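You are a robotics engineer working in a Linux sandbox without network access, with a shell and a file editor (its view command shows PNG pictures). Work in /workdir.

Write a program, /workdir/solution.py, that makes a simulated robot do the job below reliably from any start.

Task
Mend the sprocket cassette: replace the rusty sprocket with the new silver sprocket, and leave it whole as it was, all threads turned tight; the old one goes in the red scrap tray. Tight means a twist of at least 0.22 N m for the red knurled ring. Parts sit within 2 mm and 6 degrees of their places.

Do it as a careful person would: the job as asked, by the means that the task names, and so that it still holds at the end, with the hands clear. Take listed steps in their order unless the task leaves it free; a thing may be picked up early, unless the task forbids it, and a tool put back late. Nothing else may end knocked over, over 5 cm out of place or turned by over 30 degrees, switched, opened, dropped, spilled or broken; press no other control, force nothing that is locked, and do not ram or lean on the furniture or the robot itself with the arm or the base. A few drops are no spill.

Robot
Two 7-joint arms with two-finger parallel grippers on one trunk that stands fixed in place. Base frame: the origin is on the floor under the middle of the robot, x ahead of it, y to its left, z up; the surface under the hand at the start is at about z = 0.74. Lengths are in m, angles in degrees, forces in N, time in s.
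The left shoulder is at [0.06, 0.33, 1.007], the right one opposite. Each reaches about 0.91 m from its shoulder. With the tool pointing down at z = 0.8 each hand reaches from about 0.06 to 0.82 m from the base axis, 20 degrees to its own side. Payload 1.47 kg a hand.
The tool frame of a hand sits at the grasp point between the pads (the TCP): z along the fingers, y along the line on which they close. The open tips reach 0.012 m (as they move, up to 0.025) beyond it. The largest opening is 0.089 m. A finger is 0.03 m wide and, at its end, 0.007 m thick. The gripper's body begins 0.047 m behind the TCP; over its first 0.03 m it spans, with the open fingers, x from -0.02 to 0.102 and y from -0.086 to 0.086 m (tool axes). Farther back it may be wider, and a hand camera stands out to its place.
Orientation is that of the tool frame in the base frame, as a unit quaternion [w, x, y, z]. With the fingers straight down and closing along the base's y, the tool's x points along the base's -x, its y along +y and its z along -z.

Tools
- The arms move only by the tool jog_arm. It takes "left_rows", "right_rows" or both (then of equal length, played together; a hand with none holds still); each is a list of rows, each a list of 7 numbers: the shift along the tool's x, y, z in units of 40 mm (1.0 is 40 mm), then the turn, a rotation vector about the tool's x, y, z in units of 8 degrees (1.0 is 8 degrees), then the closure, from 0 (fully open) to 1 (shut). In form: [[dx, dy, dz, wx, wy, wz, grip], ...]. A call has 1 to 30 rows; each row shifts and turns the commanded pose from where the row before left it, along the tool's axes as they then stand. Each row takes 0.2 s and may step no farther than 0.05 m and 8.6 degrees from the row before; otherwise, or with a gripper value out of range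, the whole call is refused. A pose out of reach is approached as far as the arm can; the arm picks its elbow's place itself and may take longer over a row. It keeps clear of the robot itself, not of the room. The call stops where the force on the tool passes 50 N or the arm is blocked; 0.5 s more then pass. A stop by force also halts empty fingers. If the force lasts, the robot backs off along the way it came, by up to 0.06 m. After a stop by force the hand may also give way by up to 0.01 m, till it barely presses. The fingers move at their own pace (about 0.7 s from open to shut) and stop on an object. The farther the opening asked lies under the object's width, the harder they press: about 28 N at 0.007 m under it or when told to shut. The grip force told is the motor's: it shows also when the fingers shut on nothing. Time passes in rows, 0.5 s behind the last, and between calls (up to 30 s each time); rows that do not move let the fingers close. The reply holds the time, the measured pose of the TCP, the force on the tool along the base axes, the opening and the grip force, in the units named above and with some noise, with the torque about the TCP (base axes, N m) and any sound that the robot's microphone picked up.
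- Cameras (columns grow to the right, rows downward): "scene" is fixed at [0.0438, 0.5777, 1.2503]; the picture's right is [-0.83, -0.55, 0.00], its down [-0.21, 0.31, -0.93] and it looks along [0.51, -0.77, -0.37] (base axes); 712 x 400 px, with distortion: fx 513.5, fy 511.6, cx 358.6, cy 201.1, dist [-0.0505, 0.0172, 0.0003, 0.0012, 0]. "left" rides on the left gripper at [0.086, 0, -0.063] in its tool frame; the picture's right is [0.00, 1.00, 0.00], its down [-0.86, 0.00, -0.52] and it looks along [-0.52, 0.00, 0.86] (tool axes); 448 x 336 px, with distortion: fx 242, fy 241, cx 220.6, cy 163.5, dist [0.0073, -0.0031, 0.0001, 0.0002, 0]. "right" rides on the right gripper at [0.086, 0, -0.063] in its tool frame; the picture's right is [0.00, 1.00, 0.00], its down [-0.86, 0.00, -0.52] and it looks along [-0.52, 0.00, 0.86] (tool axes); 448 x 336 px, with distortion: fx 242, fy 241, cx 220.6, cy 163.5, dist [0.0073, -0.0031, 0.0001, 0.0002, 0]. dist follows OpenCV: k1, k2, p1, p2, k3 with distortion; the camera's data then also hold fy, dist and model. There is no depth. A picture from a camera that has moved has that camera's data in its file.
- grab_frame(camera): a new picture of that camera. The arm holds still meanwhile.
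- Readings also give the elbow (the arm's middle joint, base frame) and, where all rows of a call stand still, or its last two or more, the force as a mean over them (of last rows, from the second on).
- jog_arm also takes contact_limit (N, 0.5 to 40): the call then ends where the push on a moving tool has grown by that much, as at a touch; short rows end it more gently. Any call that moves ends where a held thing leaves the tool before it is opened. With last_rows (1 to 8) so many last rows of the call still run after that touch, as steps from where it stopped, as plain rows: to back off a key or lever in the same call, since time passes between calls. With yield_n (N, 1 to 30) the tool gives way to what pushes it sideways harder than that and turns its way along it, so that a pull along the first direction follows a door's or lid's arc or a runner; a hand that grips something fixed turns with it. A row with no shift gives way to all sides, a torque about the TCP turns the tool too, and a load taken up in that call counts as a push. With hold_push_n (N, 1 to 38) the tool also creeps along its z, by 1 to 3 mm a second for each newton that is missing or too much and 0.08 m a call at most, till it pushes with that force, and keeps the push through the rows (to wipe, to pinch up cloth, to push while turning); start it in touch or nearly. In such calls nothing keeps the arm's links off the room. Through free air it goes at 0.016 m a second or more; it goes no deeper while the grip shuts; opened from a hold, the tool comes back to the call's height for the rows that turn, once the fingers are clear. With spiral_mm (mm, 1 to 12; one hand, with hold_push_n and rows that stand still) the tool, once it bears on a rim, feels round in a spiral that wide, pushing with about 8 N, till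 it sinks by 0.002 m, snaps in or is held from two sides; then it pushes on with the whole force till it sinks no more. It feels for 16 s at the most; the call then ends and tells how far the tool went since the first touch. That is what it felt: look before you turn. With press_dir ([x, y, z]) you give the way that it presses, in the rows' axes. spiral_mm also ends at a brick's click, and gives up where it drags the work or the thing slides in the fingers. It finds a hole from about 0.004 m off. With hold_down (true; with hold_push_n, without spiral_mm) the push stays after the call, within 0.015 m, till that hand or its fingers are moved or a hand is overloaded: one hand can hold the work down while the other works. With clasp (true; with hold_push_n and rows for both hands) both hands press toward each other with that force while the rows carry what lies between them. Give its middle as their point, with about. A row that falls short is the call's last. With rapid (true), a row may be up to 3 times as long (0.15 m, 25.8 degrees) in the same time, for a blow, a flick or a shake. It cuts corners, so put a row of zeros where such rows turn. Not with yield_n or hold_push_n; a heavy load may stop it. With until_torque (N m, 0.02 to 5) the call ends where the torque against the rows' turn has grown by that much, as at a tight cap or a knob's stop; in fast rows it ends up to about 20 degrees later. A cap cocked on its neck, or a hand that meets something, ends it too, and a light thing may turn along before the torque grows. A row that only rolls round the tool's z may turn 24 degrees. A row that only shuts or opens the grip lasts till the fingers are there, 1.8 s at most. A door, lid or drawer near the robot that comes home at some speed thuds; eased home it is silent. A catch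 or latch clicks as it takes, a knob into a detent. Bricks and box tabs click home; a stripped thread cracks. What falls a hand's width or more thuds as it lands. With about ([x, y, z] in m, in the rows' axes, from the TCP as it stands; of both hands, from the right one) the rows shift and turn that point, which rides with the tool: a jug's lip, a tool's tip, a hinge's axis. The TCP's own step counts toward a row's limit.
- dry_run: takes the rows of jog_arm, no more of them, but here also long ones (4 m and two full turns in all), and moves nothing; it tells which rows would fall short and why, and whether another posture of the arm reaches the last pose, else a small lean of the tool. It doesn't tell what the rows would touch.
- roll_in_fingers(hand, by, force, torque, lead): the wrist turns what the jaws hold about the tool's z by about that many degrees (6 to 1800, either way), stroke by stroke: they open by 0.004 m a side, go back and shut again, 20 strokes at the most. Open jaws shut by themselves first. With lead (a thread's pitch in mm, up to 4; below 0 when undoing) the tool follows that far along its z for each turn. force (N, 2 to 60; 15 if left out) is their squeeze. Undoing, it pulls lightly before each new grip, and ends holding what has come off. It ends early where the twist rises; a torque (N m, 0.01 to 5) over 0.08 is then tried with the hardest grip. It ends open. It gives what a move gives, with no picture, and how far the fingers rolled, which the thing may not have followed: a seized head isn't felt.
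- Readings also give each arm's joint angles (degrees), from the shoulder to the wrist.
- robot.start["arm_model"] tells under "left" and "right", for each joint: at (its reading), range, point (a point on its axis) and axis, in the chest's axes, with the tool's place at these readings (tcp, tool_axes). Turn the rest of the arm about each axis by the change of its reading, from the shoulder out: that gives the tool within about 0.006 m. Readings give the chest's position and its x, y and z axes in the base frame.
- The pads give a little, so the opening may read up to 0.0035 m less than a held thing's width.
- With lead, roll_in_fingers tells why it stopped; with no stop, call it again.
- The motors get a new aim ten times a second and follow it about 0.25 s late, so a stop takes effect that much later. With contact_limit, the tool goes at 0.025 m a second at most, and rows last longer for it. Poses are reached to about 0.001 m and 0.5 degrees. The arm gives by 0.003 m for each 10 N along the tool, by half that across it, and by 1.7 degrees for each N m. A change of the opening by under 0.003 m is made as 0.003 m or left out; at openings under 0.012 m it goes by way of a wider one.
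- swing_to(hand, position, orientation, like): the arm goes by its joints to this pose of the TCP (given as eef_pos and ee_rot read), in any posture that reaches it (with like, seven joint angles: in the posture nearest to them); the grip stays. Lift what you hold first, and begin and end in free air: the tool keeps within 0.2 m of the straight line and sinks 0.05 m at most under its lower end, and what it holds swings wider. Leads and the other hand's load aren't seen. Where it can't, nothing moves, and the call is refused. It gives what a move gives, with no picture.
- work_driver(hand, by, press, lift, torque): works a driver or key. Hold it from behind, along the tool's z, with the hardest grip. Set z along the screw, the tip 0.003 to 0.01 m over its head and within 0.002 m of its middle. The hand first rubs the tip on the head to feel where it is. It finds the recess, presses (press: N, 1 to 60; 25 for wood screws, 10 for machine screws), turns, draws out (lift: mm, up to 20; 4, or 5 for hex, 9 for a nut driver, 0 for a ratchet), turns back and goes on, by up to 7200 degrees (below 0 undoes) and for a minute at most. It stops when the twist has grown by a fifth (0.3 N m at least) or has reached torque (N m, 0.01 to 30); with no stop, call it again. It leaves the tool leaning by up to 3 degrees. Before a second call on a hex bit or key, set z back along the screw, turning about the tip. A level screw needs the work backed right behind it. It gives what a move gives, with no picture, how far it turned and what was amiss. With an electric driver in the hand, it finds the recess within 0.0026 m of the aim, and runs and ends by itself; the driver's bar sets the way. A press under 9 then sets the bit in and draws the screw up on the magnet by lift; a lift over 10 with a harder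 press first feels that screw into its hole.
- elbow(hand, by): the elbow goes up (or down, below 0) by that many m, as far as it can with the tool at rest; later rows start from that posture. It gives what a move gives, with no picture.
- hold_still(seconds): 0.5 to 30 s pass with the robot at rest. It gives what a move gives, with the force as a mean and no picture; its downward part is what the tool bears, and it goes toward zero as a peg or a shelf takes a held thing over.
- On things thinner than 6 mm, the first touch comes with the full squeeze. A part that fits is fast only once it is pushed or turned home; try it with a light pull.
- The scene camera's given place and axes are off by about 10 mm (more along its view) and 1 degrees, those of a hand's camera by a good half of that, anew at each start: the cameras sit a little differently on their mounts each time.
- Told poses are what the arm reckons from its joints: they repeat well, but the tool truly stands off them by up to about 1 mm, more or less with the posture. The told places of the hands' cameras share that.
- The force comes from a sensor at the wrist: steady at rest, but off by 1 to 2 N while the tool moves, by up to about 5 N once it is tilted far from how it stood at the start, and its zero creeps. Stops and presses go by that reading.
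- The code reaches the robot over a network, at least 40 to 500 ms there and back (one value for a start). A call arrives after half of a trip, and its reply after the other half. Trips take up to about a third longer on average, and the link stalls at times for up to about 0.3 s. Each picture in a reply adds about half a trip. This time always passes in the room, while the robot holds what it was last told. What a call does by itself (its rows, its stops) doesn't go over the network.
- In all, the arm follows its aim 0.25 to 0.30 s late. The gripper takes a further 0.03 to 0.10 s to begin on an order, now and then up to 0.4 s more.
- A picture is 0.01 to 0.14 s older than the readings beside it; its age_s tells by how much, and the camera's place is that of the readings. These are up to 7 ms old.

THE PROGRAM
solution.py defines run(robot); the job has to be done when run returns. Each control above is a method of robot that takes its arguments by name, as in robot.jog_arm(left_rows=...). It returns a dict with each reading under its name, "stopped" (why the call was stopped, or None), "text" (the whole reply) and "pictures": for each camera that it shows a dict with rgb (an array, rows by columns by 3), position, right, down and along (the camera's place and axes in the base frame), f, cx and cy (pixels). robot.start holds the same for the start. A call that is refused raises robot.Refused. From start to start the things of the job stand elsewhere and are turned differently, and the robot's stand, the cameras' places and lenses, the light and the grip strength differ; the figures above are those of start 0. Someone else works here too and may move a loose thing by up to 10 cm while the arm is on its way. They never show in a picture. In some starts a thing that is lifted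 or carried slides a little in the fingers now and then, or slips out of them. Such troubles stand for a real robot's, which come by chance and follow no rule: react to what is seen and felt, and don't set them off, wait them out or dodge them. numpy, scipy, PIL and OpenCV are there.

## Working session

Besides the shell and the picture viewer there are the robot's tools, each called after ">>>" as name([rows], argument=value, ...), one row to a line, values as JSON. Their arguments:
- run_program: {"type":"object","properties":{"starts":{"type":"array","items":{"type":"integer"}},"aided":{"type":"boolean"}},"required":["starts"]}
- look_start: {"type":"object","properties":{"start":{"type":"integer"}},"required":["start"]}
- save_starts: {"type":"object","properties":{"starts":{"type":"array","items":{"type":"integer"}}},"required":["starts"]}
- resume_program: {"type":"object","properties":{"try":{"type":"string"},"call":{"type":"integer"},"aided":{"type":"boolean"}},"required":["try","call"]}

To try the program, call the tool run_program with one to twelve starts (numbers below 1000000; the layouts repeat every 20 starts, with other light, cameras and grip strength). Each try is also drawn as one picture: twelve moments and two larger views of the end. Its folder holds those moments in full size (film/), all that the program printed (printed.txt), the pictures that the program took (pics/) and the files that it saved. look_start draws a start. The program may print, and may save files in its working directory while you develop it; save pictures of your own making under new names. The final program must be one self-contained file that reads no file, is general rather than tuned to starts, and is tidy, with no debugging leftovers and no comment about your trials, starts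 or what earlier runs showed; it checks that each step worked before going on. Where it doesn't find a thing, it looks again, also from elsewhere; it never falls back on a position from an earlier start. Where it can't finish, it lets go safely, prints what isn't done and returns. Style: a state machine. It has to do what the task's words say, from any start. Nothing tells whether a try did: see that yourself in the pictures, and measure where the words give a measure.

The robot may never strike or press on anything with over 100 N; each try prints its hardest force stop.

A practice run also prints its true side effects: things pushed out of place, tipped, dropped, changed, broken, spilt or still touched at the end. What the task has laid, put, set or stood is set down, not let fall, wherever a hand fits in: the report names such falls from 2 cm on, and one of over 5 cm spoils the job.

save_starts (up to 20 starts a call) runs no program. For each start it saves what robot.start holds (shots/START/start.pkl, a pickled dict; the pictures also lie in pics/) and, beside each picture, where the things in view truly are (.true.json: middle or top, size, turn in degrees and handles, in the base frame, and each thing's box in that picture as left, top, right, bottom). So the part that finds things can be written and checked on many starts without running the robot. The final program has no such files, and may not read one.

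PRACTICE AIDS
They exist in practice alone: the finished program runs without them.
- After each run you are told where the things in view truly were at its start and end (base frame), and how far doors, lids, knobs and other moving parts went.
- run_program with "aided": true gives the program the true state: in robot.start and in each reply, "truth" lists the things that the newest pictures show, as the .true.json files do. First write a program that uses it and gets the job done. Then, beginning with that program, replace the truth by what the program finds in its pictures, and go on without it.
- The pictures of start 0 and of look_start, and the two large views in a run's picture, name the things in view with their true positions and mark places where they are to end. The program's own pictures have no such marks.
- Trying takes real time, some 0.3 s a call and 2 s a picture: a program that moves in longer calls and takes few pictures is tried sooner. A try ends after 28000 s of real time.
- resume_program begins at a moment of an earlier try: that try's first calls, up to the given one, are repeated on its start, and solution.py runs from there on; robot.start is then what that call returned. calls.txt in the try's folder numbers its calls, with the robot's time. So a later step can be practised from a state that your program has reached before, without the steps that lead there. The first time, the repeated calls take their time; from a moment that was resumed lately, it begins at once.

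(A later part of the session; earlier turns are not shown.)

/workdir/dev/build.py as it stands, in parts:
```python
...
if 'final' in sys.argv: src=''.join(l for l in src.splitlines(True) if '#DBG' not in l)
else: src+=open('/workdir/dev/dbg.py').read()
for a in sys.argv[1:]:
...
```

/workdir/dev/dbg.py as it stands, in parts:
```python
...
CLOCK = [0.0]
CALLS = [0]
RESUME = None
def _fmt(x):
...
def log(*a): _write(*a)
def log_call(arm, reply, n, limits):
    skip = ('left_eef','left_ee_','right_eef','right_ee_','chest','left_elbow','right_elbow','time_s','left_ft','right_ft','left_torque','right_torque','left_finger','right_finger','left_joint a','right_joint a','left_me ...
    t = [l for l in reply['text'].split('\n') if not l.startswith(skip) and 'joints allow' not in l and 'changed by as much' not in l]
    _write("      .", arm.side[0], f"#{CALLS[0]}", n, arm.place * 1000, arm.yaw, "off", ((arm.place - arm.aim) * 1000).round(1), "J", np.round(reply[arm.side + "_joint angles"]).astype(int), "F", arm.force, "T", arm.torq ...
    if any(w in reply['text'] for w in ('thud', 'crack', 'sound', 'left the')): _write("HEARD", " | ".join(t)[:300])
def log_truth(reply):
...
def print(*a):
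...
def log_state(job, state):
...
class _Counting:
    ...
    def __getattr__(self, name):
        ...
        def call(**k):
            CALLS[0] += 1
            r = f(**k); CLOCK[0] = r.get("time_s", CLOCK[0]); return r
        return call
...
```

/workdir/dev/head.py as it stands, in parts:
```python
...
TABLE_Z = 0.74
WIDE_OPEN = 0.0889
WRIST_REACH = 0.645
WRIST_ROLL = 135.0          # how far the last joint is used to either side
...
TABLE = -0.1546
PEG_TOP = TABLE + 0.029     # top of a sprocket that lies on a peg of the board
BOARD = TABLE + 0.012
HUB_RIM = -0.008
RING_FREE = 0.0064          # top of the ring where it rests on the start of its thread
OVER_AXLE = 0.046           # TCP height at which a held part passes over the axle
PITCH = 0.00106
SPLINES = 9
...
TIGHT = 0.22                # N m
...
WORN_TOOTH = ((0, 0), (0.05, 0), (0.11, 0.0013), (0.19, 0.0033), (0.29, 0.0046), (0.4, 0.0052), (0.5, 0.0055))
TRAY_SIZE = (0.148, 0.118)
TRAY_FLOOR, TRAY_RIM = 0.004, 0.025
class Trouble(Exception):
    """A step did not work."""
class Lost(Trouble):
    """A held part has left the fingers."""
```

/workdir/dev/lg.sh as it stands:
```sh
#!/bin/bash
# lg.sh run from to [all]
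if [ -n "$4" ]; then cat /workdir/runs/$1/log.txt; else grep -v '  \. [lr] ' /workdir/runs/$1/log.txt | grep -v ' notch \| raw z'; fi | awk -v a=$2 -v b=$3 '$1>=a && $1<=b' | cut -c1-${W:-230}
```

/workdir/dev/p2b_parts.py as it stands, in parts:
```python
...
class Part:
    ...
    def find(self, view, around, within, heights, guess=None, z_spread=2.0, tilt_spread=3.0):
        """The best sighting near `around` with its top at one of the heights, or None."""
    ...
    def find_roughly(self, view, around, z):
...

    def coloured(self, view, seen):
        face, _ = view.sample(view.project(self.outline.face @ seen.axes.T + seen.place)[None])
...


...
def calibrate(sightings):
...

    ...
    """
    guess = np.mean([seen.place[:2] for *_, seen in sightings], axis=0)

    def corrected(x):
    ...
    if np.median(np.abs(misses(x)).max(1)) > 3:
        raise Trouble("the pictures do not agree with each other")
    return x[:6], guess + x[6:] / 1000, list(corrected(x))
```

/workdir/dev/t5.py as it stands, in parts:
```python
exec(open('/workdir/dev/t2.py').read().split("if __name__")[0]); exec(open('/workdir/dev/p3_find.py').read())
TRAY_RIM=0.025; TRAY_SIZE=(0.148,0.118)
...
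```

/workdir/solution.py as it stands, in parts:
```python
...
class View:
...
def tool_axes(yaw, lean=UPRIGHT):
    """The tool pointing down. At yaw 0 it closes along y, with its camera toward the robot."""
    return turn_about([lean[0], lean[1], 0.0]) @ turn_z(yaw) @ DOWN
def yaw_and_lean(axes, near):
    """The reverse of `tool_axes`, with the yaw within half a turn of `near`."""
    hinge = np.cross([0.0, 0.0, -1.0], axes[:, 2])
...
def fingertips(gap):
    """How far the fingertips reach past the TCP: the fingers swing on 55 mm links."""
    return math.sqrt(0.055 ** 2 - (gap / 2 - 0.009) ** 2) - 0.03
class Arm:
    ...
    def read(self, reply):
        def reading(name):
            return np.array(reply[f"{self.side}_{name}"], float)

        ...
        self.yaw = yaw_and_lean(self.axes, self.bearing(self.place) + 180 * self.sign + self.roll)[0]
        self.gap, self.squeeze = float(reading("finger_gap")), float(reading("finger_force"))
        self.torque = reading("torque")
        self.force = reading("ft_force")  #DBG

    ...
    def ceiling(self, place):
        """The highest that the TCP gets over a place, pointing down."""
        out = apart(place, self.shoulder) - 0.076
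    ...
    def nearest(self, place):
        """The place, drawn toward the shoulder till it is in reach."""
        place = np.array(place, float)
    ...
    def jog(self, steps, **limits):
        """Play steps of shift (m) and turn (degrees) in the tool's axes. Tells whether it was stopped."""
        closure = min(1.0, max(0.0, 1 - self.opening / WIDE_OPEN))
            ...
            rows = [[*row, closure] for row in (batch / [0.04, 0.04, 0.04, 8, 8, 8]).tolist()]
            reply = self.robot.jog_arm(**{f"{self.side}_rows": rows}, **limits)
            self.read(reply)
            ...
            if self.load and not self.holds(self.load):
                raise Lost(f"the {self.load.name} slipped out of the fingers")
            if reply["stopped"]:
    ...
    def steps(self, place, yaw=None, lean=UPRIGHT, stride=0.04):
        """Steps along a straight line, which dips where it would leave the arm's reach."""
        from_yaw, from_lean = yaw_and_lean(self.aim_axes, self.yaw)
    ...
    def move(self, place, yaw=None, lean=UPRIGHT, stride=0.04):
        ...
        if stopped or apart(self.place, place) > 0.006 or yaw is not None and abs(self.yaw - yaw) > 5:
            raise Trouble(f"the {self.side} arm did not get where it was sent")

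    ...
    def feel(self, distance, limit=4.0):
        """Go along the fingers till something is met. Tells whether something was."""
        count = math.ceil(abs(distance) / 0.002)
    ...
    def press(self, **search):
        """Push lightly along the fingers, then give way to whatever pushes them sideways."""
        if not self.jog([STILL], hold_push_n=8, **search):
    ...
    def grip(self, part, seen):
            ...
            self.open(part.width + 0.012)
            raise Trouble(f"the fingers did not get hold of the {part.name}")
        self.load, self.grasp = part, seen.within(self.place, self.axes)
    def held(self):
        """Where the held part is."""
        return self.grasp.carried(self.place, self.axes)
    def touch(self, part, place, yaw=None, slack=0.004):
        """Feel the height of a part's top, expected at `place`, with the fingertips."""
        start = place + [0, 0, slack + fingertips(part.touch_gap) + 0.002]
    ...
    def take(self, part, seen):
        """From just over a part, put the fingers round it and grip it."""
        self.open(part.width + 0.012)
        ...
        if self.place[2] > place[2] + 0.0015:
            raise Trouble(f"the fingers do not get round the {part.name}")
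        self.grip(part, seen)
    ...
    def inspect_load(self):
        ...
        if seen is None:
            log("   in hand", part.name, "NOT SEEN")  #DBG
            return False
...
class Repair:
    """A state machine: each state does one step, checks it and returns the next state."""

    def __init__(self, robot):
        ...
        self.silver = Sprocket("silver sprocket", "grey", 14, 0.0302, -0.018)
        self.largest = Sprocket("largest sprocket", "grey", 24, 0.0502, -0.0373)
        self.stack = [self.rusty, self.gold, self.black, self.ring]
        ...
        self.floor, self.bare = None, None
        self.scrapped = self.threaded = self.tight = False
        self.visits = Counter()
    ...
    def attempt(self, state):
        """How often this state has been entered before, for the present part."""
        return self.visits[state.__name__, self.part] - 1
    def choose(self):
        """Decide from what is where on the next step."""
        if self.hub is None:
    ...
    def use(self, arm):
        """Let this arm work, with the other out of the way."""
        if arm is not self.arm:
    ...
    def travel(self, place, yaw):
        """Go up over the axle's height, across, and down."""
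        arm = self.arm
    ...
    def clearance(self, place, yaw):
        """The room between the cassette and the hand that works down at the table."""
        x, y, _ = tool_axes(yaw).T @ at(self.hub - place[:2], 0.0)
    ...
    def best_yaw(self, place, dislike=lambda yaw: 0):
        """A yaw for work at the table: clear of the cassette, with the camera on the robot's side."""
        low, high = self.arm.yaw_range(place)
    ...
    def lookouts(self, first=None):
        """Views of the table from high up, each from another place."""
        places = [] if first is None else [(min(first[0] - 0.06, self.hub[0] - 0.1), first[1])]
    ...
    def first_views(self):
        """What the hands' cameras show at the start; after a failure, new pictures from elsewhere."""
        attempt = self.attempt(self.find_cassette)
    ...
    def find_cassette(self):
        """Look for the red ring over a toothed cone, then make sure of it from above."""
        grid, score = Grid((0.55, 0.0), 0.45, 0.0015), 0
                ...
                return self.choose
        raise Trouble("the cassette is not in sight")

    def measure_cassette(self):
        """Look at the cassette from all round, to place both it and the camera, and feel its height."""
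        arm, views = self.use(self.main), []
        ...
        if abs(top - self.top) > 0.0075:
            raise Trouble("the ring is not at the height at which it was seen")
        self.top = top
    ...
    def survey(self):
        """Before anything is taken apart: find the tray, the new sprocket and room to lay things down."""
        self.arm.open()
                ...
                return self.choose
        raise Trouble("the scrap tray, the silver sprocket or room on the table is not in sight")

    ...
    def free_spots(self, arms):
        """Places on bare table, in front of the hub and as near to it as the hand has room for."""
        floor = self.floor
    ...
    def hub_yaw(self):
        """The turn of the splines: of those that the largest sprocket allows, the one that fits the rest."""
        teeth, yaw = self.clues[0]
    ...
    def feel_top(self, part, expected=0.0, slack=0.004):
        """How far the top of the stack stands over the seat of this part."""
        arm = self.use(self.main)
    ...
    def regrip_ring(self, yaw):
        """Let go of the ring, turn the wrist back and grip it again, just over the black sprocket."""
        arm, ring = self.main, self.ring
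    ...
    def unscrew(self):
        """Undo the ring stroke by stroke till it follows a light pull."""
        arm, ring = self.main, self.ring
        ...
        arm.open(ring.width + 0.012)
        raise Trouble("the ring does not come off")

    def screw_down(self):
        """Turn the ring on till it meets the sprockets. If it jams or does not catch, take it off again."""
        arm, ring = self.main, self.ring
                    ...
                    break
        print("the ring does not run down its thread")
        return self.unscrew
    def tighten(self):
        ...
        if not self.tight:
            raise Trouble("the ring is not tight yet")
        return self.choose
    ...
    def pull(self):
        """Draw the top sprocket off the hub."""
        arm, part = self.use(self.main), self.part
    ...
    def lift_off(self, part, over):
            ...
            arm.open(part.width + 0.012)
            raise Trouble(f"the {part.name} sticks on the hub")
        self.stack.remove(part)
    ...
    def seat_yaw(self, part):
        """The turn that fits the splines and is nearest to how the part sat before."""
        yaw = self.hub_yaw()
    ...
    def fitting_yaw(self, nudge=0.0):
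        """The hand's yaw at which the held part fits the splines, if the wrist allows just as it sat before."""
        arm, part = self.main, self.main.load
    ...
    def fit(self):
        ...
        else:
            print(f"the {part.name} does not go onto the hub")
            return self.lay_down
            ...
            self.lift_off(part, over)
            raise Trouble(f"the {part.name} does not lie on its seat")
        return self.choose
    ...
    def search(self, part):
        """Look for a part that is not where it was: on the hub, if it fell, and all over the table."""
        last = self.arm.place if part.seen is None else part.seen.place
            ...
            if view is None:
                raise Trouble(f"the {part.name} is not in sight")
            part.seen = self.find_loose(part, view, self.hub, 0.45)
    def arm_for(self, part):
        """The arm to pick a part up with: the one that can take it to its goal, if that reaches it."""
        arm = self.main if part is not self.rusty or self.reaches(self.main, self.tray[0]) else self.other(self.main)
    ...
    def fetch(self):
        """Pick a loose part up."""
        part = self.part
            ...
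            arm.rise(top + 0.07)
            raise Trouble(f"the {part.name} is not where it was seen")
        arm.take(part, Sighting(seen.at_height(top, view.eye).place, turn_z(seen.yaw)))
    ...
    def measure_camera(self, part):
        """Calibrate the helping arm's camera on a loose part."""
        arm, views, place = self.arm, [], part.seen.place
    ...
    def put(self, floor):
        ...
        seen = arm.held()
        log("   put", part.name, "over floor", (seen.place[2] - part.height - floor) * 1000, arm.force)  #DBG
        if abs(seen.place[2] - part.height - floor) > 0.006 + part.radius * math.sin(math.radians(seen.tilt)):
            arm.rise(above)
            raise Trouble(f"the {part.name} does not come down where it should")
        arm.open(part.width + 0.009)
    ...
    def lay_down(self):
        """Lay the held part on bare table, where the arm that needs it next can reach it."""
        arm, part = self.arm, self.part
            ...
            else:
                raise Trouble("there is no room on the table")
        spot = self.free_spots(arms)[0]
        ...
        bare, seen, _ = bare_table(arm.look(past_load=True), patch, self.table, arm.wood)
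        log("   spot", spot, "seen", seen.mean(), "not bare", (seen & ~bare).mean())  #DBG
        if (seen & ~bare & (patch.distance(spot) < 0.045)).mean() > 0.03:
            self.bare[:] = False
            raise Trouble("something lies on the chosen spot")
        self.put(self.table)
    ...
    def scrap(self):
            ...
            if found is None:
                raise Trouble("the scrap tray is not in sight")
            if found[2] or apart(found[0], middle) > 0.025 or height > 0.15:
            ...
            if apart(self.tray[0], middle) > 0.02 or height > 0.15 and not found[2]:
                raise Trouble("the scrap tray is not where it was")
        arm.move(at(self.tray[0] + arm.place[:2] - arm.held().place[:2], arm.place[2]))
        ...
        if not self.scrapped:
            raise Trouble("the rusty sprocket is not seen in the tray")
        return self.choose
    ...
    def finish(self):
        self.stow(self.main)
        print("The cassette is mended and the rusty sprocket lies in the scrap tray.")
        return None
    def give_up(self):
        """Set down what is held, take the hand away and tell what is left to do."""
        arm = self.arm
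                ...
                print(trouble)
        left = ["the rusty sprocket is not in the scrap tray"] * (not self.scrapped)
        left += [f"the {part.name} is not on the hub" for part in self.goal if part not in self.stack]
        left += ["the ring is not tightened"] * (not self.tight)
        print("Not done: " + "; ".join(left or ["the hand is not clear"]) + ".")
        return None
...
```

```bash
cd /workdir; W=250 dev/lg.sh 014_start8 355 470 all
```

```text
 356.4       . l #215 6 [428.10 197.40 940.20] 45.39 off [-0.6 0.8 -0.5] roll -131 F [0.3 -0.2 0.7] T [0.05 0.02 0.01] gap 88.80 0.  
 358.3       . l #216 6 [428.30 197.40 815.00] 45.54 off [-0.4 0.8 -0.1] roll -112 F [0.4 -0.2 0.9] T [0.05 0.05 0.01] gap 88.80 0.  
 358.3       PIC 217 new silver sprocket [0.63, 0.08, 0.874] y-90.0 t0; gold sprocket [0.63, 0.08, 0.879] y-90.0 t0
 358.3    notch black sprocket 0.1528 -0.4957 yaw -37.13 expected -36.98
 358.3    seen black sprocket [429.68 196.28 744.08] -37.13 0.1932 0.9063
 359.8       . l #218 1 [428.30 197.50 814.50] 45.28 off [-0.4 0.9 -0.6] roll -112 F [0.5 0.1 0.7] T [0.02 0.06 0.] gap 42.50 0.  
 361.3       . l #219 4 [429.70 197.50 772.50] 42.71 off [0. 1.20 -1.30] roll -99 F [0.5 -0.3 0.6] T [0.06 0.05 0.01] gap 42.50 0.  
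 362.8       . l #220 7 [429.60 197.40 768.80] 42.71 off [-0.1 1.10 8.00] roll -98 F [0.2 0. 1.20] T [0.03 0.03 0.] gap 42.50 0. STOP 
 362.8    touch black sprocket found-expected 1.10
 363.9       . l #221 2 [429.60 197.20 770.80] 42.82 off [0. -0.2 0.] roll -99 F [0.1 -0.1 0.7] T [0.03 -0.01 0.] gap 42.50 0.  
 365.2       . l #222 1 [429.60 197.20 770.80] 42.71 off [0. -0.2 0.] roll -99 F [0.3 -0.1 0.6] T [0.04 0.03 0.] gap 64.40 0.  
 366.7       . l #223 4 [429.20 195.60 764.20] 42.71 off [0. -0.1 0.7] roll -96 F [0.2 -0.2 0.5] T [0.04 0.01 0.] gap 64.40 0.1  
 367.7       . l #224 1 [429.20 195.70 763.00] 42.71 off [0. -0. -0.5] roll -96 F [0.5 -0.2 0.9] T [0.05 0.05 0.] gap 50.70 28.40  
 369.6       . l #225 6 [429.30 196.10 775.40] 42.71 off [0.1 0.4 -0.1] roll -99 F [0. -0.4 0.1] T [0.08 0. 0.] gap 50.70 27.30  
 370.7       . l #226 2 [429.10 196.20 804.90] 42.71 off [-0.1 0.5 -0.3] roll -109 F [0.6 -0.4 0.4] T [0.07 0.07 0.01] gap 50.70 27.40  
 370.7       PIC 227 black sprocket [0.429, 0.196, 0.784] y-157.0 t0
 370.7    raw z -0.6629
 370.7    notch black sprocket 0.2002 0.1705 yaw -37.07 expected -37.13
 370.7    in hand black sprocket offset [-0.2846 -0.0419 17.95] moved [0.3023 0.1302 -0.1326] 0.0609 tilt [-0.4173 -0.2471] q 0.7616 at [0.4294 0.1964 0.7869]
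 370.7 STATE fit black sprocket #227
 372.7       . l #228 5 [428.90 195.20 941.40] 42.71 off [-0.3 -0.5 0.7] roll -135 F [0.2 -0.7 0.3] T [0.13 0.01 0.01] gap 50.70 27.90  
 375.4       . l #229 10 [629.50 79.20 943.40] 109.79 off [-0.5 -0.7 -0.3] roll -28 F [0.1 -0.4 0.2] T [0.08 0.01 0.] gap 50.70 28.10  
 375.4       PIC 230 black sprocket [0.629, 0.08, 0.928] y-90.0 t3
 375.4    raw z 3.95
 375.4    notch black sprocket 0.1915 -0.5764 yaw 30.06 expected 30.01
 375.4    in hand black sprocket offset [-2.45 -0.1768 14.81] moved [-0.6114 2.08 3.15] 0.0499 tilt [-2.57 -1.26] q 0.5832 at [0.6289 0.0816 0.9286]
 376.9       . l #231 2 [629.60 77.30 943.30] 109.79 off [-1.10 -0.2 -0.4] roll -28 F [0.5 -0.1 0.7] T [0.04 0.06 0.01] gap 50.70 27.80  
 378.6       . l #232 5 [630.00 77.20 910.10] 109.79 off [-0.7 -0.3 -0.5] roll -26 F [0.2 -0.2 1.00] T [0.04 0.02 0.01] gap 50.70 27.60  
 378.6    aim error [-0.7103 -0.3017 -0.4503] -0.1713
 380.3       . l #233 7 [630.30 76.80 905.00] 109.79 off [-0.4 -0.7 7.00] roll -26 F [0.3 0. 0.8] T [0.05 0.08 0.] gap 50.70 28.30 STOP 
 380.3    lowered black sprocket 0. short 3.45
 381.1       . l #234 1 [630.30 76.90 905.00] 109.79 off [0. 0.1 0.] roll -25 F [-0.1 0.5 3.80] T [0.12 0.17 0.] gap 50.70 28.50  
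 382.2       . l #235 1 [630.30 76.90 904.70] 109.79 off [0. 0.1 1.70] roll -25 F [0.6 -0.4 0.6] T [0.09 0.07 0.] gap 50.70 27.50 STOP 
 382.2    pressed 3.15
 390.2       . l #236 1 [622.10 78.60 904.30] 109.54 off [-8.20 1.70 -0.4] roll -24 F [1.30 -0.8 1.30] T [0.07 0.05 0.] gap 50.70 27.70 STOP the left tool went since the first touch: [-0.0084, 0.0017, -0.0003] | stopped in row 1 (left hand): it sank 
 390.2    spiralled 2.72 [-8.61 1.10 -6.25]
 391.3       . l #237 1 [622.10 78.60 904.20] 109.54 off [0. 0. -0.1] roll -24 F [0.4 -0.4 0.8] T [0.09 0.04 0.01] gap 64.00 0.1  
 392.6       . l #238 3 [629.30 79.60 940.40] 109.63 off [-0.7 -0.3 -0.3] roll -26 F [0.5 -0.4 0.5] T [0.08 0.07 0.] gap 64.00 0.2  
 393.6       . l #239 1 [629.30 79.70 940.40] 109.63 off [-0.7 -0.2 -0.3] roll -26 F [0.3 -0.4 0.5] T [0.08 0.03 0.] gap 42.20 0.1  
 394.9       . l #240 3 [629.70 80.30 916.10] 109.63 off [-0.3 0.4 -0.3] roll -25 F [0.5 -0.4 0.8] T [0.08 0.06 0.01] gap 42.20 0.1  
 396.7       . l #241 7 [630.10 80.00 911.10] 109.63 off [0.1 0.1 7.70] roll -25 F [0.5 -0.1 1.60] T [0.06 0.07 0.] gap 42.20 0.3 STOP 
 396.7    touch black sprocket found-expected 0.7055
 397.8       . l #242 2 [629.90 79.90 913.20] 109.63 off [-0.2 -0.1 0.1] roll -25 F [0.6 -0.4 0.5] T [0.07 0.05 0.01] gap 42.20 0.1  
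 397.8 STATE fetch red ring #242
 399.1       . l #243 1 [629.90 79.90 913.10] 109.63 off [-0.2 -0.1 0.] roll -25 F [0.5 -0.3 0.6] T [0.05 0.05 0.] gap 88.80 0.  
 400.2       . l #244 2 [629.40 79.70 940.30] 109.63 off [-0.7 -0.3 -0.4] roll -26 F [0.3 -0.2 0.7] T [0.06 0.03 0.] gap 88.80 0.1  
 403.9       . l #245 15 [471.30 115.60 940.00] -0.3438 off [-0.2 0.6 -0.7] roll -117 F [0.4 -0.3 1.10] T [0.08 0.05 0.] gap 88.80 0.1  
 405.6       . l #246 5 [470.70 115.60 822.20] -0.3438 off [-0.8 0.6 -0.3] roll -112 F [0.4 -0.5 1.10] T [0.1 0.04 0.] gap 88.80 0.  
 405.6       PIC 247 black sprocket [0.625, 0.079, 0.887] y-96.0 t9
 405.6    seen red ring [472.84 114.44 751.47] 3.10 0.9002 0.9345
 407.5       . l #248 1 [470.80 115.70 822.50] -0.3438 off [-0.7 0.7 -0.] roll -112 F [0.4 -0.6 1.10] T [0.11 0.05 0.01] gap 25.50 0.1  
 409.0       . l #249 4 [472.90 115.40 782.10] -0.3438 off [0.1 1.00 -0.2] roll -110 F [0.5 -0.3 0.9] T [0.07 0.06 0.01] gap 25.50 0.1  
 411.1       . l #250 7 [472.70 115.20 769.20] -0.3438 off [-0.1 0.8 -0.1] roll -109 F [0.3 -0.2 1.00] T [0.04 0.02 0.01] gap 25.50 0.  
 411.1    touch red ring found-expected -7.14
 412.1       . l #251 2 [472.60 115.40 770.30] -0.3438 off [-0.2 1.00 -0.9] roll -109 F [0.4 -0.3 1.00] T [0.06 0.04 0.] gap 25.50 0.1  
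 413.4       . l #252 3 [472.30 114.70 813.70] -0.3438 off [-0.5 0.3 -0.6] roll -112 F [0.4 -0.3 0.6] T [0.06 0.04 0.] gap 25.50 0.  
 413.4 PRINT the red ring is not where it was seen
 413.4 STATE fetch red ring #252
 414.9       . l #253 1 [472.50 115.00 813.90] -0.3438 off [-0.3 0.6 -0.4] roll -112 F [0.3 0. 0.7] T [0.02 0.02 0.] gap 88.40 0.1  
 416.0       . l #254 2 [472.30 115.40 821.10] 0.2292 off [-0.5 1.00 -0.4] roll -112 F [0.2 -0.5 0.6] T [0.08 0.02 0.] gap 88.40 0.1  
 416.0       PIC 255 red knurled ring [0.519, 0.092, 0.746] y95.0 t0
 417.7       . l #256 4 [472.60 114.70 940.60] 0.1146 off [-0.2 0.3 -0.1] roll -117 F [0.6 -0.2 0.6] T [0.04 0.07 0.] gap 88.40 0.1  
 419.4       . l #257 5 [412.40 115.00 1019.50] -0.2292 off [-0.4 0.6 -0.6] roll -114 F [-0.1 -0.2 0.6] T [0.04 -0.03 0.01] gap 88.40 0.  
 419.4       PIC 258 
 419.4 STATE fetch red ring #258
 421.8       . l #259 6 [518.90 93.10 940.10] -0.9167 off [0. 0.7 -0.6] roll -121 F [0.3 -0.4 0.9] T [0.08 0.02 0.01] gap 88.40 0.1  
 423.5       . l #260 5 [519.20 92.60 821.70] -0.9167 off [0.3 0.2 -0.8] roll -116 F [0.5 -0.3 1.00] T [0.06 0.04 0.] gap 88.40 0.1  
 423.5       PIC 261 
 423.5    seen red ring [519.94 91.78 751.68] -1.03 0.2077 0.9917
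 425.2       . l #262 1 [519.10 92.60 822.10] -0.9167 off [0.2 0.2 -0.4] roll -116 F [0.2 0. 1.10] T [0.02 0.01 0.] gap 26.30 0.  
 426.5       . l #263 3 [519.60 92.30 781.80] -0.9167 off [-0.3 0.5 -0.7] roll -114 F [0.4 -0.3 0.9] T [0.07 0.04 0.01] gap 26.30 0.  
 428.1       . l #264 7 [519.70 92.20 777.50] -0.9167 off [-0.2 0.4 8.00] roll -114 F [0.5 -0.2 1.40] T [0.05 0.05 0.01] gap 26.30 0.1 STOP 
 428.1    touch red ring found-expected 0.9755
 429.2       . l #265 2 [519.60 92.00 779.80] -0.9167 off [-0.1 -0.2 0.3] roll -114 F [0.5 0. 0.4] T [0.02 0.05 0.] gap 26.30 0.1  
 430.5       . l #266 1 [519.60 92.00 779.80] -0.9167 off [-0.1 -0.2 0.3] roll -114 F [0.4 -0.1 0.8] T [0.03 0.05 0.] gap 51.10 0.  
 431.8       . l #267 6 [519.70 91.70 779.50] -0.9167 off [0.4 -0.1 10.90] roll -114 F [0.4 -0.3 1.10] T [0.03 0.06 0.] gap 51.10 0.8 STOP 
 431.8 PRINT the fingers do not get round the red ring
 431.8 STATE fetch red ring #267
 433.1       . l #268 1 [519.80 92.20 779.40] -0.9167 off [0.1 0.5 -0.1] roll -114 F [0.6 0.1 0.9] T [0.01 0.08 0.01] gap 88.80 0.1  
 434.3       . l #269 3 [519.90 92.80 821.90] -0.2292 off [-0. 1.00 0.2] roll -115 F [0.4 -0.4 0.5] T [0.08 0.03 0.] gap 88.80 0.  
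 434.3       PIC 270 rusty sprocket [0.512, -0.052, 0.746] y-115.0 t0; red scrap tray [0.512, -0.051, 0.752] y-59.0 t0
 434.3    seen red ring [520.33 91.50 751.11] 0.7544 0.3668 0.9786
 435.9       . l #271 1 [520.00 92.70 821.90] -0.2292 off [0.1 0.9 0.2] roll -115 F [0.5 -0.2 0.7] T [0.04 0.05 0.] gap 25.50 0.1  
 437.1       . l #272 3 [520.20 92.30 781.60] -0.2292 off [-0.1 0.8 -0.4] roll -113 F [0.5 -0.4 1.10] T [0.07 0.06 0.01] gap 25.50 0.  
 438.8       . l #273 7 [520.40 92.30 777.80] -0.1146 off [0.1 0.8 8.80] roll -113 F [0.4 -0.3 1.00] T [0.05 0.05 0.] gap 25.50 0. STOP 
 438.8    touch red ring found-expected 1.82
 439.9       . l #274 2 [520.40 92.30 779.60] -0.2292 off [0. 0. -0.2] roll -113 F [0.4 -0.3 0.8] T [0.05 0.05 0.01] gap 25.50 0.  
 440.9       . l #275 1 [520.40 92.30 779.60] -0.2292 off [0. 0. -0.2] roll -113 F [0.3 -0.5 0.8] T [0.09 0.03 0.01] gap 51.40 0.1  
 442.8       . l #276 6 [518.90 91.80 768.60] -0.2292 off [-0.2 0.3 -0.3] roll -113 F [0.5 -0.2 0.7] T [0.05 0.05 0.01] gap 51.40 0.1  
 443.9       . l #277 1 [518.90 91.90 768.60] -0.2292 off [-0.2 0.4 -0.3] roll -113 F [0.3 -0.3 1.20] T [0.07 0.04 0.01] gap 39.60 27.60  
 445.8       . l #278 6 [519.50 91.30 780.50] -0.2292 off [0.4 -0.2 -0.4] roll -113 F [0.4 -0.3 0.5] T [0.05 0.04 0.01] gap 39.60 28.00  
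 446.9       . l #279 2 [519.20 91.40 813.20] -0.2292 off [0.1 -0.1 0.3] roll -114 F [0.3 -0.5 0.8] T [0.09 0.04 0.01] gap 39.60 28.10  
 446.9       PIC 280 red knurled ring [0.519, 0.091, 0.791] y95.0 t0
 446.9    raw z -0.408
 446.9    in hand red ring offset [0.2263 -0.2227 15.75] moved [-0.4089 0.1413 -0.0816] -0.5398 tilt [-0.5456 -0.1431] q 0.9956 at [0.519 0.0911 0.7974]
 446.9 STATE fit red ring #280
 448.8       . l #281 5 [519.20 91.70 940.90] -0.1146 off [0.1 0.2 0.2] roll -120 F [0.6 -0.3 0.6] T [0.06 0.06 0.] gap 39.60 28.40  
 450.5       . l #282 5 [629.60 79.90 943.60] -0.2292 off [-0.4 0. -0.1] roll -130 F [0.2 -0.1 0.6] T [0.04 0.02 0.01] gap 39.60 27.70  
 450.5       PIC 283 red knurled ring [0.63, 0.08, 0.921] y95.0 t0
 450.5    raw z -0.0101
 450.5    in hand red ring offset [-0.2312 -0.6168 15.76] moved [0.4559 -0.3959 -0.002] 1.65 tilt [-0.192 -1.52] q 0.7485 at [0.6299 0.0793 0.9278]
 451.8       . l #284 2 [629.80 81.30 943.70] -0.2292 off [-0. 0.8 -0.] roll -130 F [0.4 -0.3 0.6] T [0.07 0.05 0.01] gap 39.60 27.90  
 453.3       . l #285 4 [629.80 81.10 920.60] -0.1146 off [-0. 0.6 -0.3] roll -129 F [0.5 0.1 1.10] T [0.02 0.04 0.01] gap 39.60 27.80  
 453.3    aim error [-0.0098 0.6133 -0.3002] 0.1146
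 454.7       . l #286 4 [629.80 80.80 919.80] -0.2292 off [-0. 0.3 6.60] roll -129 F [0.5 -0.3 1.20] T [0.08 0.05 0.01] gap 39.60 28.00 STOP 
 454.7    lowered red ring 0. short 2.90
 455.5       . l #287 1 [629.80 80.70 919.80] -0.1146 off [0. -0.1 0.] roll -129 F [-0.2 0.4 4.00] T [0.07 0.04 0.02] gap 39.60 27.90  
 456.6       . l #288 1 [629.80 80.70 919.80] -0.2292 off [-0. -0.1 2.00] roll -129 F [0.3 -0.1 1.30] T [0.05 0.03 0.01] gap 39.60 28.20 STOP 
 456.6    pressed 2.90
 467.0       . l #289 1 [628.90 80.00 914.30] -0.4584 off [-0.9 -0.7 -5.50] roll -129 F [0.7 -0.3 1.10] T [0.09 0.06 0.02] gap 38.90 27.20 STOP the left tool went since the first touch: [-0.001, -0.0006, -0.0057] | stopped in row 1 (left hand): it sa
 467.0    spiralled -2.60 [-0.9098 -0.4867 -6.60]
 468.1       . l #290 1 [628.90 80.00 914.30] -0.4584 off [0. 0. 0.] roll -129 F [0.8 -0.7 0.8] T [0.12 0.09 0.01] gap 50.70 0.  
 469.2       . l #291 2 [628.90 79.30 932.30] -0.4584 off [0. -0.7 0.3] roll -130 F [0.6 -0.4 0.8] T [0.07 0.07 0.01] gap 51.10 0.1  
```

```bash
cd /workdir/dev; cp p4_arm.py /tmp/p4_old.py; cp p5_job.py /tmp/p5_old.py
cat > p4_arm.py <<'E'

# ---------------------------------------------------------------- an arm

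DOWN = np.diag([-1.0, 1.0, -1.0])
STILL = np.zeros(6)


def tool_axes(yaw, lean=(0.0, 0.0)):
    """The tool pointing down. At yaw 0 it closes along y, with its camera toward the robot."""
    return turn_about([lean[0], lean[1], 0.0]) @ turn_z(yaw) @ DOWN


def yaw_and_lean(axes, near):
    """The reverse of `tool_axes`, with the yaw within half a turn of `near`."""
    hinge = np.cross([0.0, 0.0, -1.0], axes[:, 2])
    sine = np.linalg.norm(hinge)
    lean = hinge / max(sine, 1e-12) * math.degrees(math.atan2(sine, -axes[2, 2]))
    level = turn_about(lean).T @ axes @ DOWN
    return near + wrap(math.degrees(math.atan2(level[1, 0], level[0, 0])) - near), lean[:2]


def fingertips(gap):
    """How far the fingertips reach past the TCP: the fingers swing on 55 mm links."""
    return math.sqrt(0.055 ** 2 - (gap / 2 - 0.009) ** 2) - 0.03


def along_fingers(distance):
    """Short steps along the tool's z, which end gently at a touch."""
    count = math.ceil(abs(distance) / 0.002)
    return [[0, 0, distance / count, 0, 0, 0]] * count


class Arm:
    def __init__(self, robot, side):
        self.robot, self.side = robot, side
        self.sign = 1 if side == "left" else -1
        self.shoulder = np.array([0.06, 0.33 * self.sign, 1.007])
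        self.opening = WIDE_OPEN
        self.mount = np.zeros(6)    # the camera's error
        self.calibrated = False
        self.wood = None            # the table's tone in this camera
        self.load = None            # the held part
        self.grasp = None           # its pose in the tool frame
        self.read(robot.start)
        self.aim, self.aim_axes = self.place, self.axes     # the commanded pose

    def read(self, reply):
        def reading(name):
            return np.array(reply[f"{self.side}_{name}"], float)

        self.place, self.joints = reading("eef_pos"), reading("joint angles")
        self.axes = Rotation.from_quat(np.roll(reading("ee_rot"), -1)).as_matrix()
        self.yaw = yaw_and_lean(self.axes, self.easy_yaw(self.place) + self.sign * self.joints[6])[0]
        self.gap, self.squeeze = float(reading("finger_gap")), float(reading("finger_force"))
        self.force, self.torque = reading("ft_force"), reading("torque")  #DBG

    def follow(self, reply):
        """Take in the reply to a move, and make sure that the load is still there."""
        self.read(reply)
        log_call(self, reply)  #DBG
        astray = np.linalg.norm(self.aim - self.place) > 0.002 or np.abs(self.aim_axes - self.axes).max() > 0.03
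        if reply["stopped"] or astray:
            self.aim, self.aim_axes = self.place, self.axes
        if self.load and self.squeeze < 5:
            raise Lost(f"the {self.load.name} slipped out of the fingers")

    # What it can reach

    def bearing(self, place):
        return math.degrees(math.atan2(place[1] - self.shoulder[1], place[0] - self.shoulder[0]))

    def ceiling(self, place):
        """The highest that the TCP gets over a place, pointing down."""
        out = apart(place, self.shoulder) - 0.076
        return self.shoulder[2] - 0.247 + math.sqrt(max(WRIST_REACH ** 2 - out ** 2, 0.0))

    def nearest(self, place):
        """The place, drawn toward the shoulder till it is in reach."""
        place = np.array(place, float)
        back = at(self.shoulder - place, 0.0) / apart(self.shoulder, place)
        while self.ceiling(place) < place[2]:
            place += 0.001 * back
        return place

    def easy_yaw(self, place):
        """The yaw at which the last joint stands in its middle."""
        return self.bearing(place) + 180 * self.sign

    def yaw_range(self, place):
        return self.easy_yaw(place) - WRIST_ROLL, self.easy_yaw(place) + WRIST_ROLL

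    def in_range(self, place, yaw):
        return float(np.clip(yaw, *self.yaw_range(place)))

    # Moves

    def jog(self, steps, **limits):
        """Play steps of shift (m) and turn (degrees) in the tool's axes. Tells whether it was stopped."""
        closure = min(1.0, max(0.0, 1 - self.opening / WIDE_OPEN))
        for first in range(0, len(steps), 30):
            batch = np.array(steps[first:first + 30], float)
            rows = [[*row, closure] for row in (batch / [0.04, 0.04, 0.04, 8, 8, 8]).tolist()]
            reply = self.robot.jog_arm(**{f"{self.side}_rows": rows}, **limits)
            for step in batch:
                self.aim, self.aim_axes = self.aim + self.aim_axes @ step[:3], self.aim_axes @ turn_about(step[3:])
            self.follow(reply)
            if reply["stopped"]:
                return True
        return False

    def steps(self, place, yaw, stride):
        """Steps along a straight line, which dips where it would leave the arm's reach."""
        from_yaw, lean = yaw_and_lean(self.aim_axes, self.yaw)
        turn = 0.0 if yaw is None else yaw - from_yaw
        count = max(1, math.ceil((abs(turn) + np.linalg.norm(lean)) / 8.2))
        while True:
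            shares = np.linspace(0, 1, count + 1)
            points = self.aim + shares[:, None] * (place - self.aim)
            points[1:, 2] = [min(point[2], self.ceiling(point) + 0.002) for point in points[1:]]
            if np.linalg.norm(np.diff(points, axis=0), axis=1).max() <= stride or count > 150:
                break
            count += 1
        axes = [tool_axes(from_yaw + share * turn, (1 - share) * lean) for share in shares]
        return [np.r_[a.T @ (q - p), Rotation.from_matrix(a.T @ b).as_rotvec(degrees=True)]
                for p, q, a, b in zip(points, points[1:], axes, axes[1:])]

    def move(self, place, yaw=None, stride=0.04, settle=1):
        stopped = self.jog(self.steps(place, yaw, stride) + [STILL] * settle)
        over = self.place[2] - min(place[2], self.ceiling(place))
        turned = yaw is None or abs(self.yaw - yaw) < 5
        if stopped or apart(self.place, place) > 0.006 or not -0.02 < over < 0.006 or not turned:
            raise Trouble(f"the {self.side} arm did not get where it was sent")

    def rise(self, z):
        if min(z, self.ceiling(self.place)) > self.place[2] + 0.0015:
            self.move(at(self.aim, z))

    def wound_up(self):
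        """On straight lines the elbow drifts aside and the shoulder's joints wind up."""
        return abs(self.joints[2]) > 25

    def swing(self, place, yaw, z):
        """Rise to z and go by the joints to that height over the place, into the posture with the elbow up."""
        if self.place[2] < z - 0.003:
            self.move(self.nearest(at(self.place, z)))
        place = self.nearest(at(place, max(place[2], z)))
        roll = float(np.clip(yaw - self.easy_yaw(place), -160, 160))
        axes = tool_axes(self.easy_yaw(place) + roll)
        reply = self.robot.swing_to(hand=self.side, position=place.tolist(),
                                    orientation=np.roll(Rotation.from_matrix(axes).as_quat(), 1).tolist(),
                                    like=[-self.sign * self.bearing(place), 0, 0, 120, 0, 80, self.sign * roll])
        self.aim, self.aim_axes = place, axes
        self.follow(reply)

    def feel(self, distance, limit=4.0):
        """Go along the fingers till something is met. Tells whether something was."""
        return self.jog(along_fingers(distance), contact_limit=limit)

    def press(self, **search):
        """Push lightly along the fingers, then give way to whatever pushes them sideways."""
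        if not self.jog([STILL], hold_push_n=8, **search):
            self.feel(0.002, limit=1.0)

    def twist(self, angle, lift=0.0, stride=23.0, **limits):
        count = max(1, math.ceil(abs(angle) / stride))
        return self.jog([[0, 0, -lift / count, 0, 0, -angle / count]] * count, **limits)

    def turn_tight(self, torque):
        """Turn what is gripped on, and let go of it. Tells whether the wrist has felt that torque."""
        reply = self.robot.roll_in_fingers(hand=self.side, by=90, force=30, torque=torque, lead=1000 * PITCH)
        self.load = None
        self.follow(reply)
        self.opening = self.gap
        return "rose to the torque" in str(reply["stopped"])

    # The fingers

    def open(self, gap=WIDE_OPEN):
        self.load = None
        if gap != self.opening:
            self.opening = gap
            self.jog([STILL])

    def grip(self, part, seen):
        self.open(part.width - 0.012)
        if abs(self.gap - part.width) > 0.004 or self.squeeze < 8:
            self.open(part.width + 0.012)
            raise Trouble(f"the fingers did not get hold of the {part.name}")
        self.load, self.grasp = part, seen.within(self.place, self.axes)

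    def held(self):
        """Where the held part is."""
        return self.grasp.carried(self.place, self.axes)

    def touch(self, part, place, yaw=None, slack=0.004):
        """Feel the height of a part's top, expected at `place`, with the fingertips."""
        start = place + [0, 0, slack + fingertips(part.touch_gap) + 0.002]
        self.rise(start[2] + part.bite)
        self.open(part.touch_gap)
        if apart(self.place, place) > 0.003 or yaw is not None and abs(yaw - self.yaw) > 3:
            self.move(at(place, self.aim[2]), yaw)
        self.jog(self.steps(start, yaw, 0.005) + along_fingers(2 * slack + 0.005), contact_limit=4.0)
        top = self.place[2] - fingertips(self.gap)
        log("   touch", part.name, "found-expected", (top - place[2]) * 1000)  #DBG
        self.rise(self.place[2] + 0.002)
        return top

    def take(self, part, seen):
        """From just over a part, put the fingers round it and grip it."""
        self.open(part.width + 0.012)
        place = seen.place + [0, 0, fingertips(part.width) - part.bite]
        self.jog(self.steps(place, None, 0.002), contact_limit=5.0)
        if self.place[2] > place[2] + 0.0015:
            raise Trouble(f"the fingers do not get round the {part.name}")
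        self.grip(part, seen)

    # The camera

    def look(self, past_load=False):
        reply = self.robot.grab_frame(camera=self.side)
        log_truth(reply)  #DBG
        return self.view(reply["pictures"][self.side], past_load)

    def view(self, picture, past_load=False):
        view = View(picture, self.mount)
        tip = fingertips(self.gap) + 0.0005
        for side in (-1, 1):
            finger = [(x, side * (self.gap / 2 + y), z) for x in (-0.016, 0.016)
                      for y, z in ((-0.0004, tip), (0.009, tip), (-0.0004, -0.03), (0.04, -0.03))]
            view.hide(np.array(finger) @ self.axes.T + self.place, 1 if self.calibrated else 4)
        if past_load and self.load:
            view.hide(self.load.body(self.held().place))
        return view

    def inspect_load(self):
        """Measure how the held part sits in the fingers. Tells whether it sits level and at the depth it was taken."""
        part, expected, view = self.load, self.held(), self.look()
        seen = part.find(view, expected.place, 0.012, [expected.place[2]], expected, 2.5, 6.0)
        if seen is None:
            log("   in hand", part.name, "NOT SEEN")  #DBG
            return False
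        log("   raw z", (seen.place[2] - expected.place[2]) * 1000)  #DBG
        doubt = np.clip(0.8 * (seen.place[2] - expected.place[2]), -0.0008, 0.0008)
        seen = part.orient(view, seen, expected.yaw).at_height(seen.place[2] - doubt, view.eye)
        self.grasp = seen.within(self.place, self.axes)
        log("   in hand", part.name, "offset", self.grasp.place * 1000, "deep", 1000 * (fingertips(part.width) - part.bite - self.grasp.place[2]), "moved", (seen.place - expected.place) * 1000, wrap(seen.yaw - expected.yaw), "tilt", seen.tilt, "q", seen.quality, "at", seen.place)  #DBG
        return seen.tilt < 4 and abs(fingertips(part.width) - part.bite - self.grasp.place[2]) < 0.0018
E
python3 - <<'E'
import re
p='/workdir/dev/p2b_parts.py'; s=open(p).read()
s=s.replace('''    def coloured(self, view, seen):''','''    def body(self, place):
        """Corners of the room that the part takes, with a margin."""
        return np.vstack([circle(self.radius + 0.006, z) for z in (0.002, -self.height - 0.004)]) + place

    def coloured(self, view, seen):''')
s=s.replace('''    guess = np.mean([seen.place[:2] for *_, seen in sightings], axis=0)
''','''    if len({id(view) for view, *_ in sightings}) < 4:
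        raise Trouble("too few pictures show the part")
    guess = np.mean([seen.place[:2] for *_, seen in sightings], axis=0)
''')
open(p,'w').write(s)
p='/workdir/dev/dbg.py'; s=open(p).read()
s=s.replace("def log_call(arm, reply, n, limits):","def log_call(arm, reply, n='', limits=None):")
s=s.replace('''f"#{CALLS[0]}", n, arm.place''','''f"#{CALLS[0]}", LAST[0], arm.place''')
s=s.replace("CALLS = [0]","CALLS = [0]\nLAST = ['']")
s=s.replace("CALLS[0] += 1\n","CALLS[0] += 1; LAST[0] = len(k.get('left_rows') or k.get('right_rows')) if name == 'jog_arm' else name\n")
open(p,'w').write(s)
E
cat > p5_job.py <<'E'

# ---------------------------------------------------------------- the job

class Repair:
    """A state machine: each state does one step, checks it and returns the next state."""

    def __init__(self, robot):
        self.robot = robot
        self.arms = [Arm(robot, "left"), Arm(robot, "right")]
        self.main = self.arm = None     # the arm that works at the hub; the arm now at work
        self.ring = Ring()
        self.black = Sprocket("black sprocket", "grey", 12, 0.0261, -0.008)
        self.gold = Sprocket("gold sprocket", "gold", 13, 0.0282, -0.013)
        self.rusty = Sprocket("rusty sprocket", "brown", 14, 0.0300, -0.018, WORN_TOOTH)
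        self.silver = Sprocket("silver sprocket", "grey", 14, 0.0302, -0.018)
        self.largest = Sprocket("largest sprocket", "grey", 24, 0.0502, -0.0373)
        self.stack = [self.rusty, self.gold, self.black, self.ring]
        self.goal = [self.silver, self.gold, self.black, self.ring]
        self.part = None                # the part that the present step is about
        self.fallen = None              # a part that has slipped out of the fingers
        self.hub, self.top = None, TABLE_Z - TABLE
        self.clues = []                 # (teeth, turn) of the sprockets as they sat on the hub
        self.tray = None                # its middle and the way of its long side
        self.floor = self.bare = None   # a raster on the table, and which of its cells are bare
        self.bad_spots = []             # places where a part could not be laid down
        self.bad_yaws = []              # turns of the hand at which a loose part could not be gripped
        self.scrapped = self.threaded = self.tight = False
        self.visits = Counter()

    def run(self):
        state = self.choose
        while state:
            log_state(self, state)  #DBG
            try:
                state = state()
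            except Lost as trouble:
                print(trouble)
                state = self.note_loss
            except (Trouble, self.robot.Refused) as trouble:
                print(trouble)
                state = self.choose
            if state not in (None, self.choose, self.give_up):
                self.visits[state.__name__, self.part] += 1
                if self.visits[state.__name__, self.part] > 10:
                    state = self.give_up

    def attempt(self, state):
        """How often this state has been entered before, for the present part."""
        return self.visits[state.__name__, self.part] - 1

    def choose(self):
        """Decide from what is where on the next step."""
        if not self.clues:
            return self.find_cassette
        if self.tray is None:
            return self.survey
        wanted = self.goal[len(self.stack)] if self.scrapped and len(self.stack) < len(self.goal) else None
        if self.arm.load and self.arm.load not in self.stack:
            self.part = self.arm.load
            if self.part is self.rusty and self.reaches(self.arm, self.tray[0]):
                return self.scrap
            return self.fit if self.part is wanted and self.arm is self.main else self.lay_down
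        if self.fallen:
            self.part = self.fallen
            return self.fetch
        if self.rusty in self.stack:
            self.part = self.stack[-1]
            return self.unscrew if self.part is self.ring else self.pull
        if wanted or not self.scrapped:
            self.part = wanted or self.rusty
            return self.fetch
        self.part = self.ring
        return self.screw_down if not self.threaded else self.tighten if not self.tight else self.finish

    # ------------------------------------------------------------ getting about

    @property
    def table(self):
        return self.top + TABLE

    @property
    def high(self):
        return self.top + OVER_AXLE

    def reaches(self, arm, place):
        return arm.ceiling(place) > self.table + 0.13

    def other(self, arm):
        return self.arms[arm is self.arms[0]]

    def use(self, arm):
        """Let this arm work, with the other out of the way."""
        if arm is not self.arm:
            self.stow(self.other(arm))
            self.arm = arm
        return arm

    def stow(self, arm):
        arm.rise(self.high)
        arm.swing(np.array([0.30, 0.40 * arm.sign, 1.12]), 50 * arm.sign, self.top + SWING)

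    def travel(self, place, yaw):
        """Go up over the axle's height, across, and down."""
        arm = self.arm
        if apart(arm.place, place) > 0.02 or abs(arm.yaw - yaw) > 12:
            arm.rise(self.high)
            if arm.load and arm.wound_up():
                arm.swing(arm.place, arm.yaw, self.top + SWING)
            elif not arm.load and (arm.wound_up() or abs(arm.yaw - yaw) > 100):
                arm.swing(place, yaw, self.top + SWING)
            arm.move(at(place, max(place[2], self.high)), yaw, stride=0.03)
        if abs(arm.place[2] - place[2]) > 0.003 or apart(arm.place, place) > 0.003 or abs(arm.yaw - yaw) > 2:
            arm.move(place, yaw, stride=0.03)

    def clearance(self, place, yaw):
        """The room between the cassette and the hand that works down at the table."""
        x, y, _ = tool_axes(yaw).T @ at(self.hub - place[:2], 0.0)
        wrist = math.hypot(x, y) - 0.05
        fingers = math.hypot(max(abs(x) - 0.025, 0), max(abs(y) - 0.088, 0))
        camera = math.hypot(max(-x, x - 0.125, 0), max(abs(y) - 0.035, 0))
        return min(wrist, fingers, camera) - self.largest.radius

    def best_yaw(self, place, dislike=lambda yaw: 0, snap=lambda yaw: yaw):
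        """A yaw for work at the table: clear of the cassette, with the camera on the robot's side."""
        low, high = self.arm.yaw_range(place)
        effort = 0.04 if self.arm.load else 0.01

        def cost(yaw):
            return (1000 * max(0, 0.035 - self.clearance(place, yaw)) + 0.03 * abs(wrap(yaw))
                    + max(0, abs(wrap(yaw)) - 95) + effort * abs(yaw - self.arm.yaw) + dislike(yaw))

        return min(map(snap, np.arange(low - 10, high + 10, 2.0)), key=cost)

    def lookouts(self, first=None):
        """Views of the table from high up, each from another place."""
        places = [] if first is None else [(min(first[0] - 0.06, self.hub[0] - 0.1), first[1])]
        places += [self.hub + [-back, aside] for back in (0.15, 0.27, 0.0) for aside in (0, 0.17, -0.17)]
        for x, y in places:
            place = self.arm.nearest((max(x, 0.28), y, self.table + 0.28))
            self.travel(place, self.arm.in_range(place, 0.0))
            yield self.arm.look(past_load=True)

    # ------------------------------------------------------------ finding things

    def first_views(self):
        """What the hands' cameras show at the start; after a failure, new pictures from elsewhere."""
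        attempt = self.attempt(self.find_cassette)
        for arm in self.arms:
            if attempt:
                place = (0.25 + 0.08 * (attempt % 3), (0.05 + 0.1 * (attempt % 2)) * arm.sign, self.table + 0.34)
                self.use(arm)
                self.travel(np.array(place), 20 * arm.sign)
                yield arm.look()
            else:
                yield arm.view(self.robot.start["pictures"][arm.side])

    def find_cassette(self):
        """Look for the red ring over a toothed cone, then make sure of it from above."""
        grid, score = Grid((0.55, 0.0), 0.45, 0.0015), 0
        for view in self.first_views():
            red = cv2.dilate(np.maximum(self.ring.match(view, grid, self.top)[0], 0), np.ones((7, 7)))
            teeth = self.largest.match(view, grid, self.top + self.largest.seat)[0]
            score = score + cv2.dilate(red * (teeth + 0.1), np.ones((11, 11)))
        for _ in range(3):
            guess = grid.place(peak(score))
            score[grid.distance(guess) < 0.05] = 0
            arm = self.use(min(self.arms, key=lambda a: apart(a.shoulder, guess)))
            place = arm.nearest(at(guess - [0.03, 0], self.table + 0.31))
            self.travel(place, arm.in_range(place, 0.0))
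            view = arm.look()
            ring = self.ring.find_roughly(view, guess, self.top)
            if ring and self.largest.under(view, ring):
                log("   guess", guess, "ring", ring.place, ring.quality)  #DBG
                self.hub, self.main = ring.at_height(self.top, view.eye).place[:2], arm
                return self.measure_cassette
        raise Trouble("the cassette is not in sight")

    def measure_cassette(self):
        """Look at the cassette from all round, to place both it and the camera, and feel its height."""
        arm, sightings = self.main, []
        arm.open()
        yaws = np.linspace(*arm.yaw_range(self.hub), 4)[::arm.sign]
        for back, z, yaw in [(0.05, 0.09, yaws[0])] + [(0, 0.04, yaw) for yaw in yaws] + [(0.05, 0.065, yaws[3])]:
            if abs(yaw - arm.yaw) > 45:
                arm.twist(yaw - arm.yaw)
            arm.move(arm.nearest(at(self.hub - [back, 0], self.top + z)), yaw)
            view = arm.look()
            ring = self.ring.find_roughly(view, self.hub, self.top)
            both = ((self.ring, ring), (self.largest, ring and self.largest.under(view, ring)))
            sightings += [(view, part, seen) for part, seen in both if seen]

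        def placed(top):
            return calibrate([(view, part, top + part.seat, seen) for view, part, seen in sightings])

        place = at(placed(self.top)[1], self.top)
        self.travel(at(place, self.high), arm.easy_yaw(place))
        top = arm.touch(self.ring, place, slack=0.008)
        arm.rise(self.high)
        if abs(top - self.top) > 0.0075:
            raise Trouble("the ring is not at the height at which it was seen")
        mount, hub, true = placed(top)
        teeth = self.largest.teeth
        turns = np.radians([seen.yaw for (_, part, _), seen in zip(sightings, true) if part is self.largest])
        if len(turns) < 2:
            raise Trouble("the largest sprocket is not in sight")
        self.hub, self.top, arm.mount, arm.calibrated = hub, top, mount, True
        self.clues.append((teeth, np.degrees(np.angle(np.exp(1j * teeth * turns).sum())) / teeth))
        log("   hub", self.hub * 1000, "top", self.top * 1000, "phase", self.clues[0][1])  #DBG
        return self.choose

    def survey(self):
        """Before anything is taken apart: find the tray, the new sprocket and room to lay things down."""
        self.arm.open()
        tray = None
        for view in self.lookouts():
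            self.map_table(view)
            found = find_tray(view, self.hub, self.table)
            if found and (found[2] or not tray):
                tray = found[:2]
            self.silver.seen = self.silver.seen or self.find_loose(self.silver, view, self.hub, 0.4)
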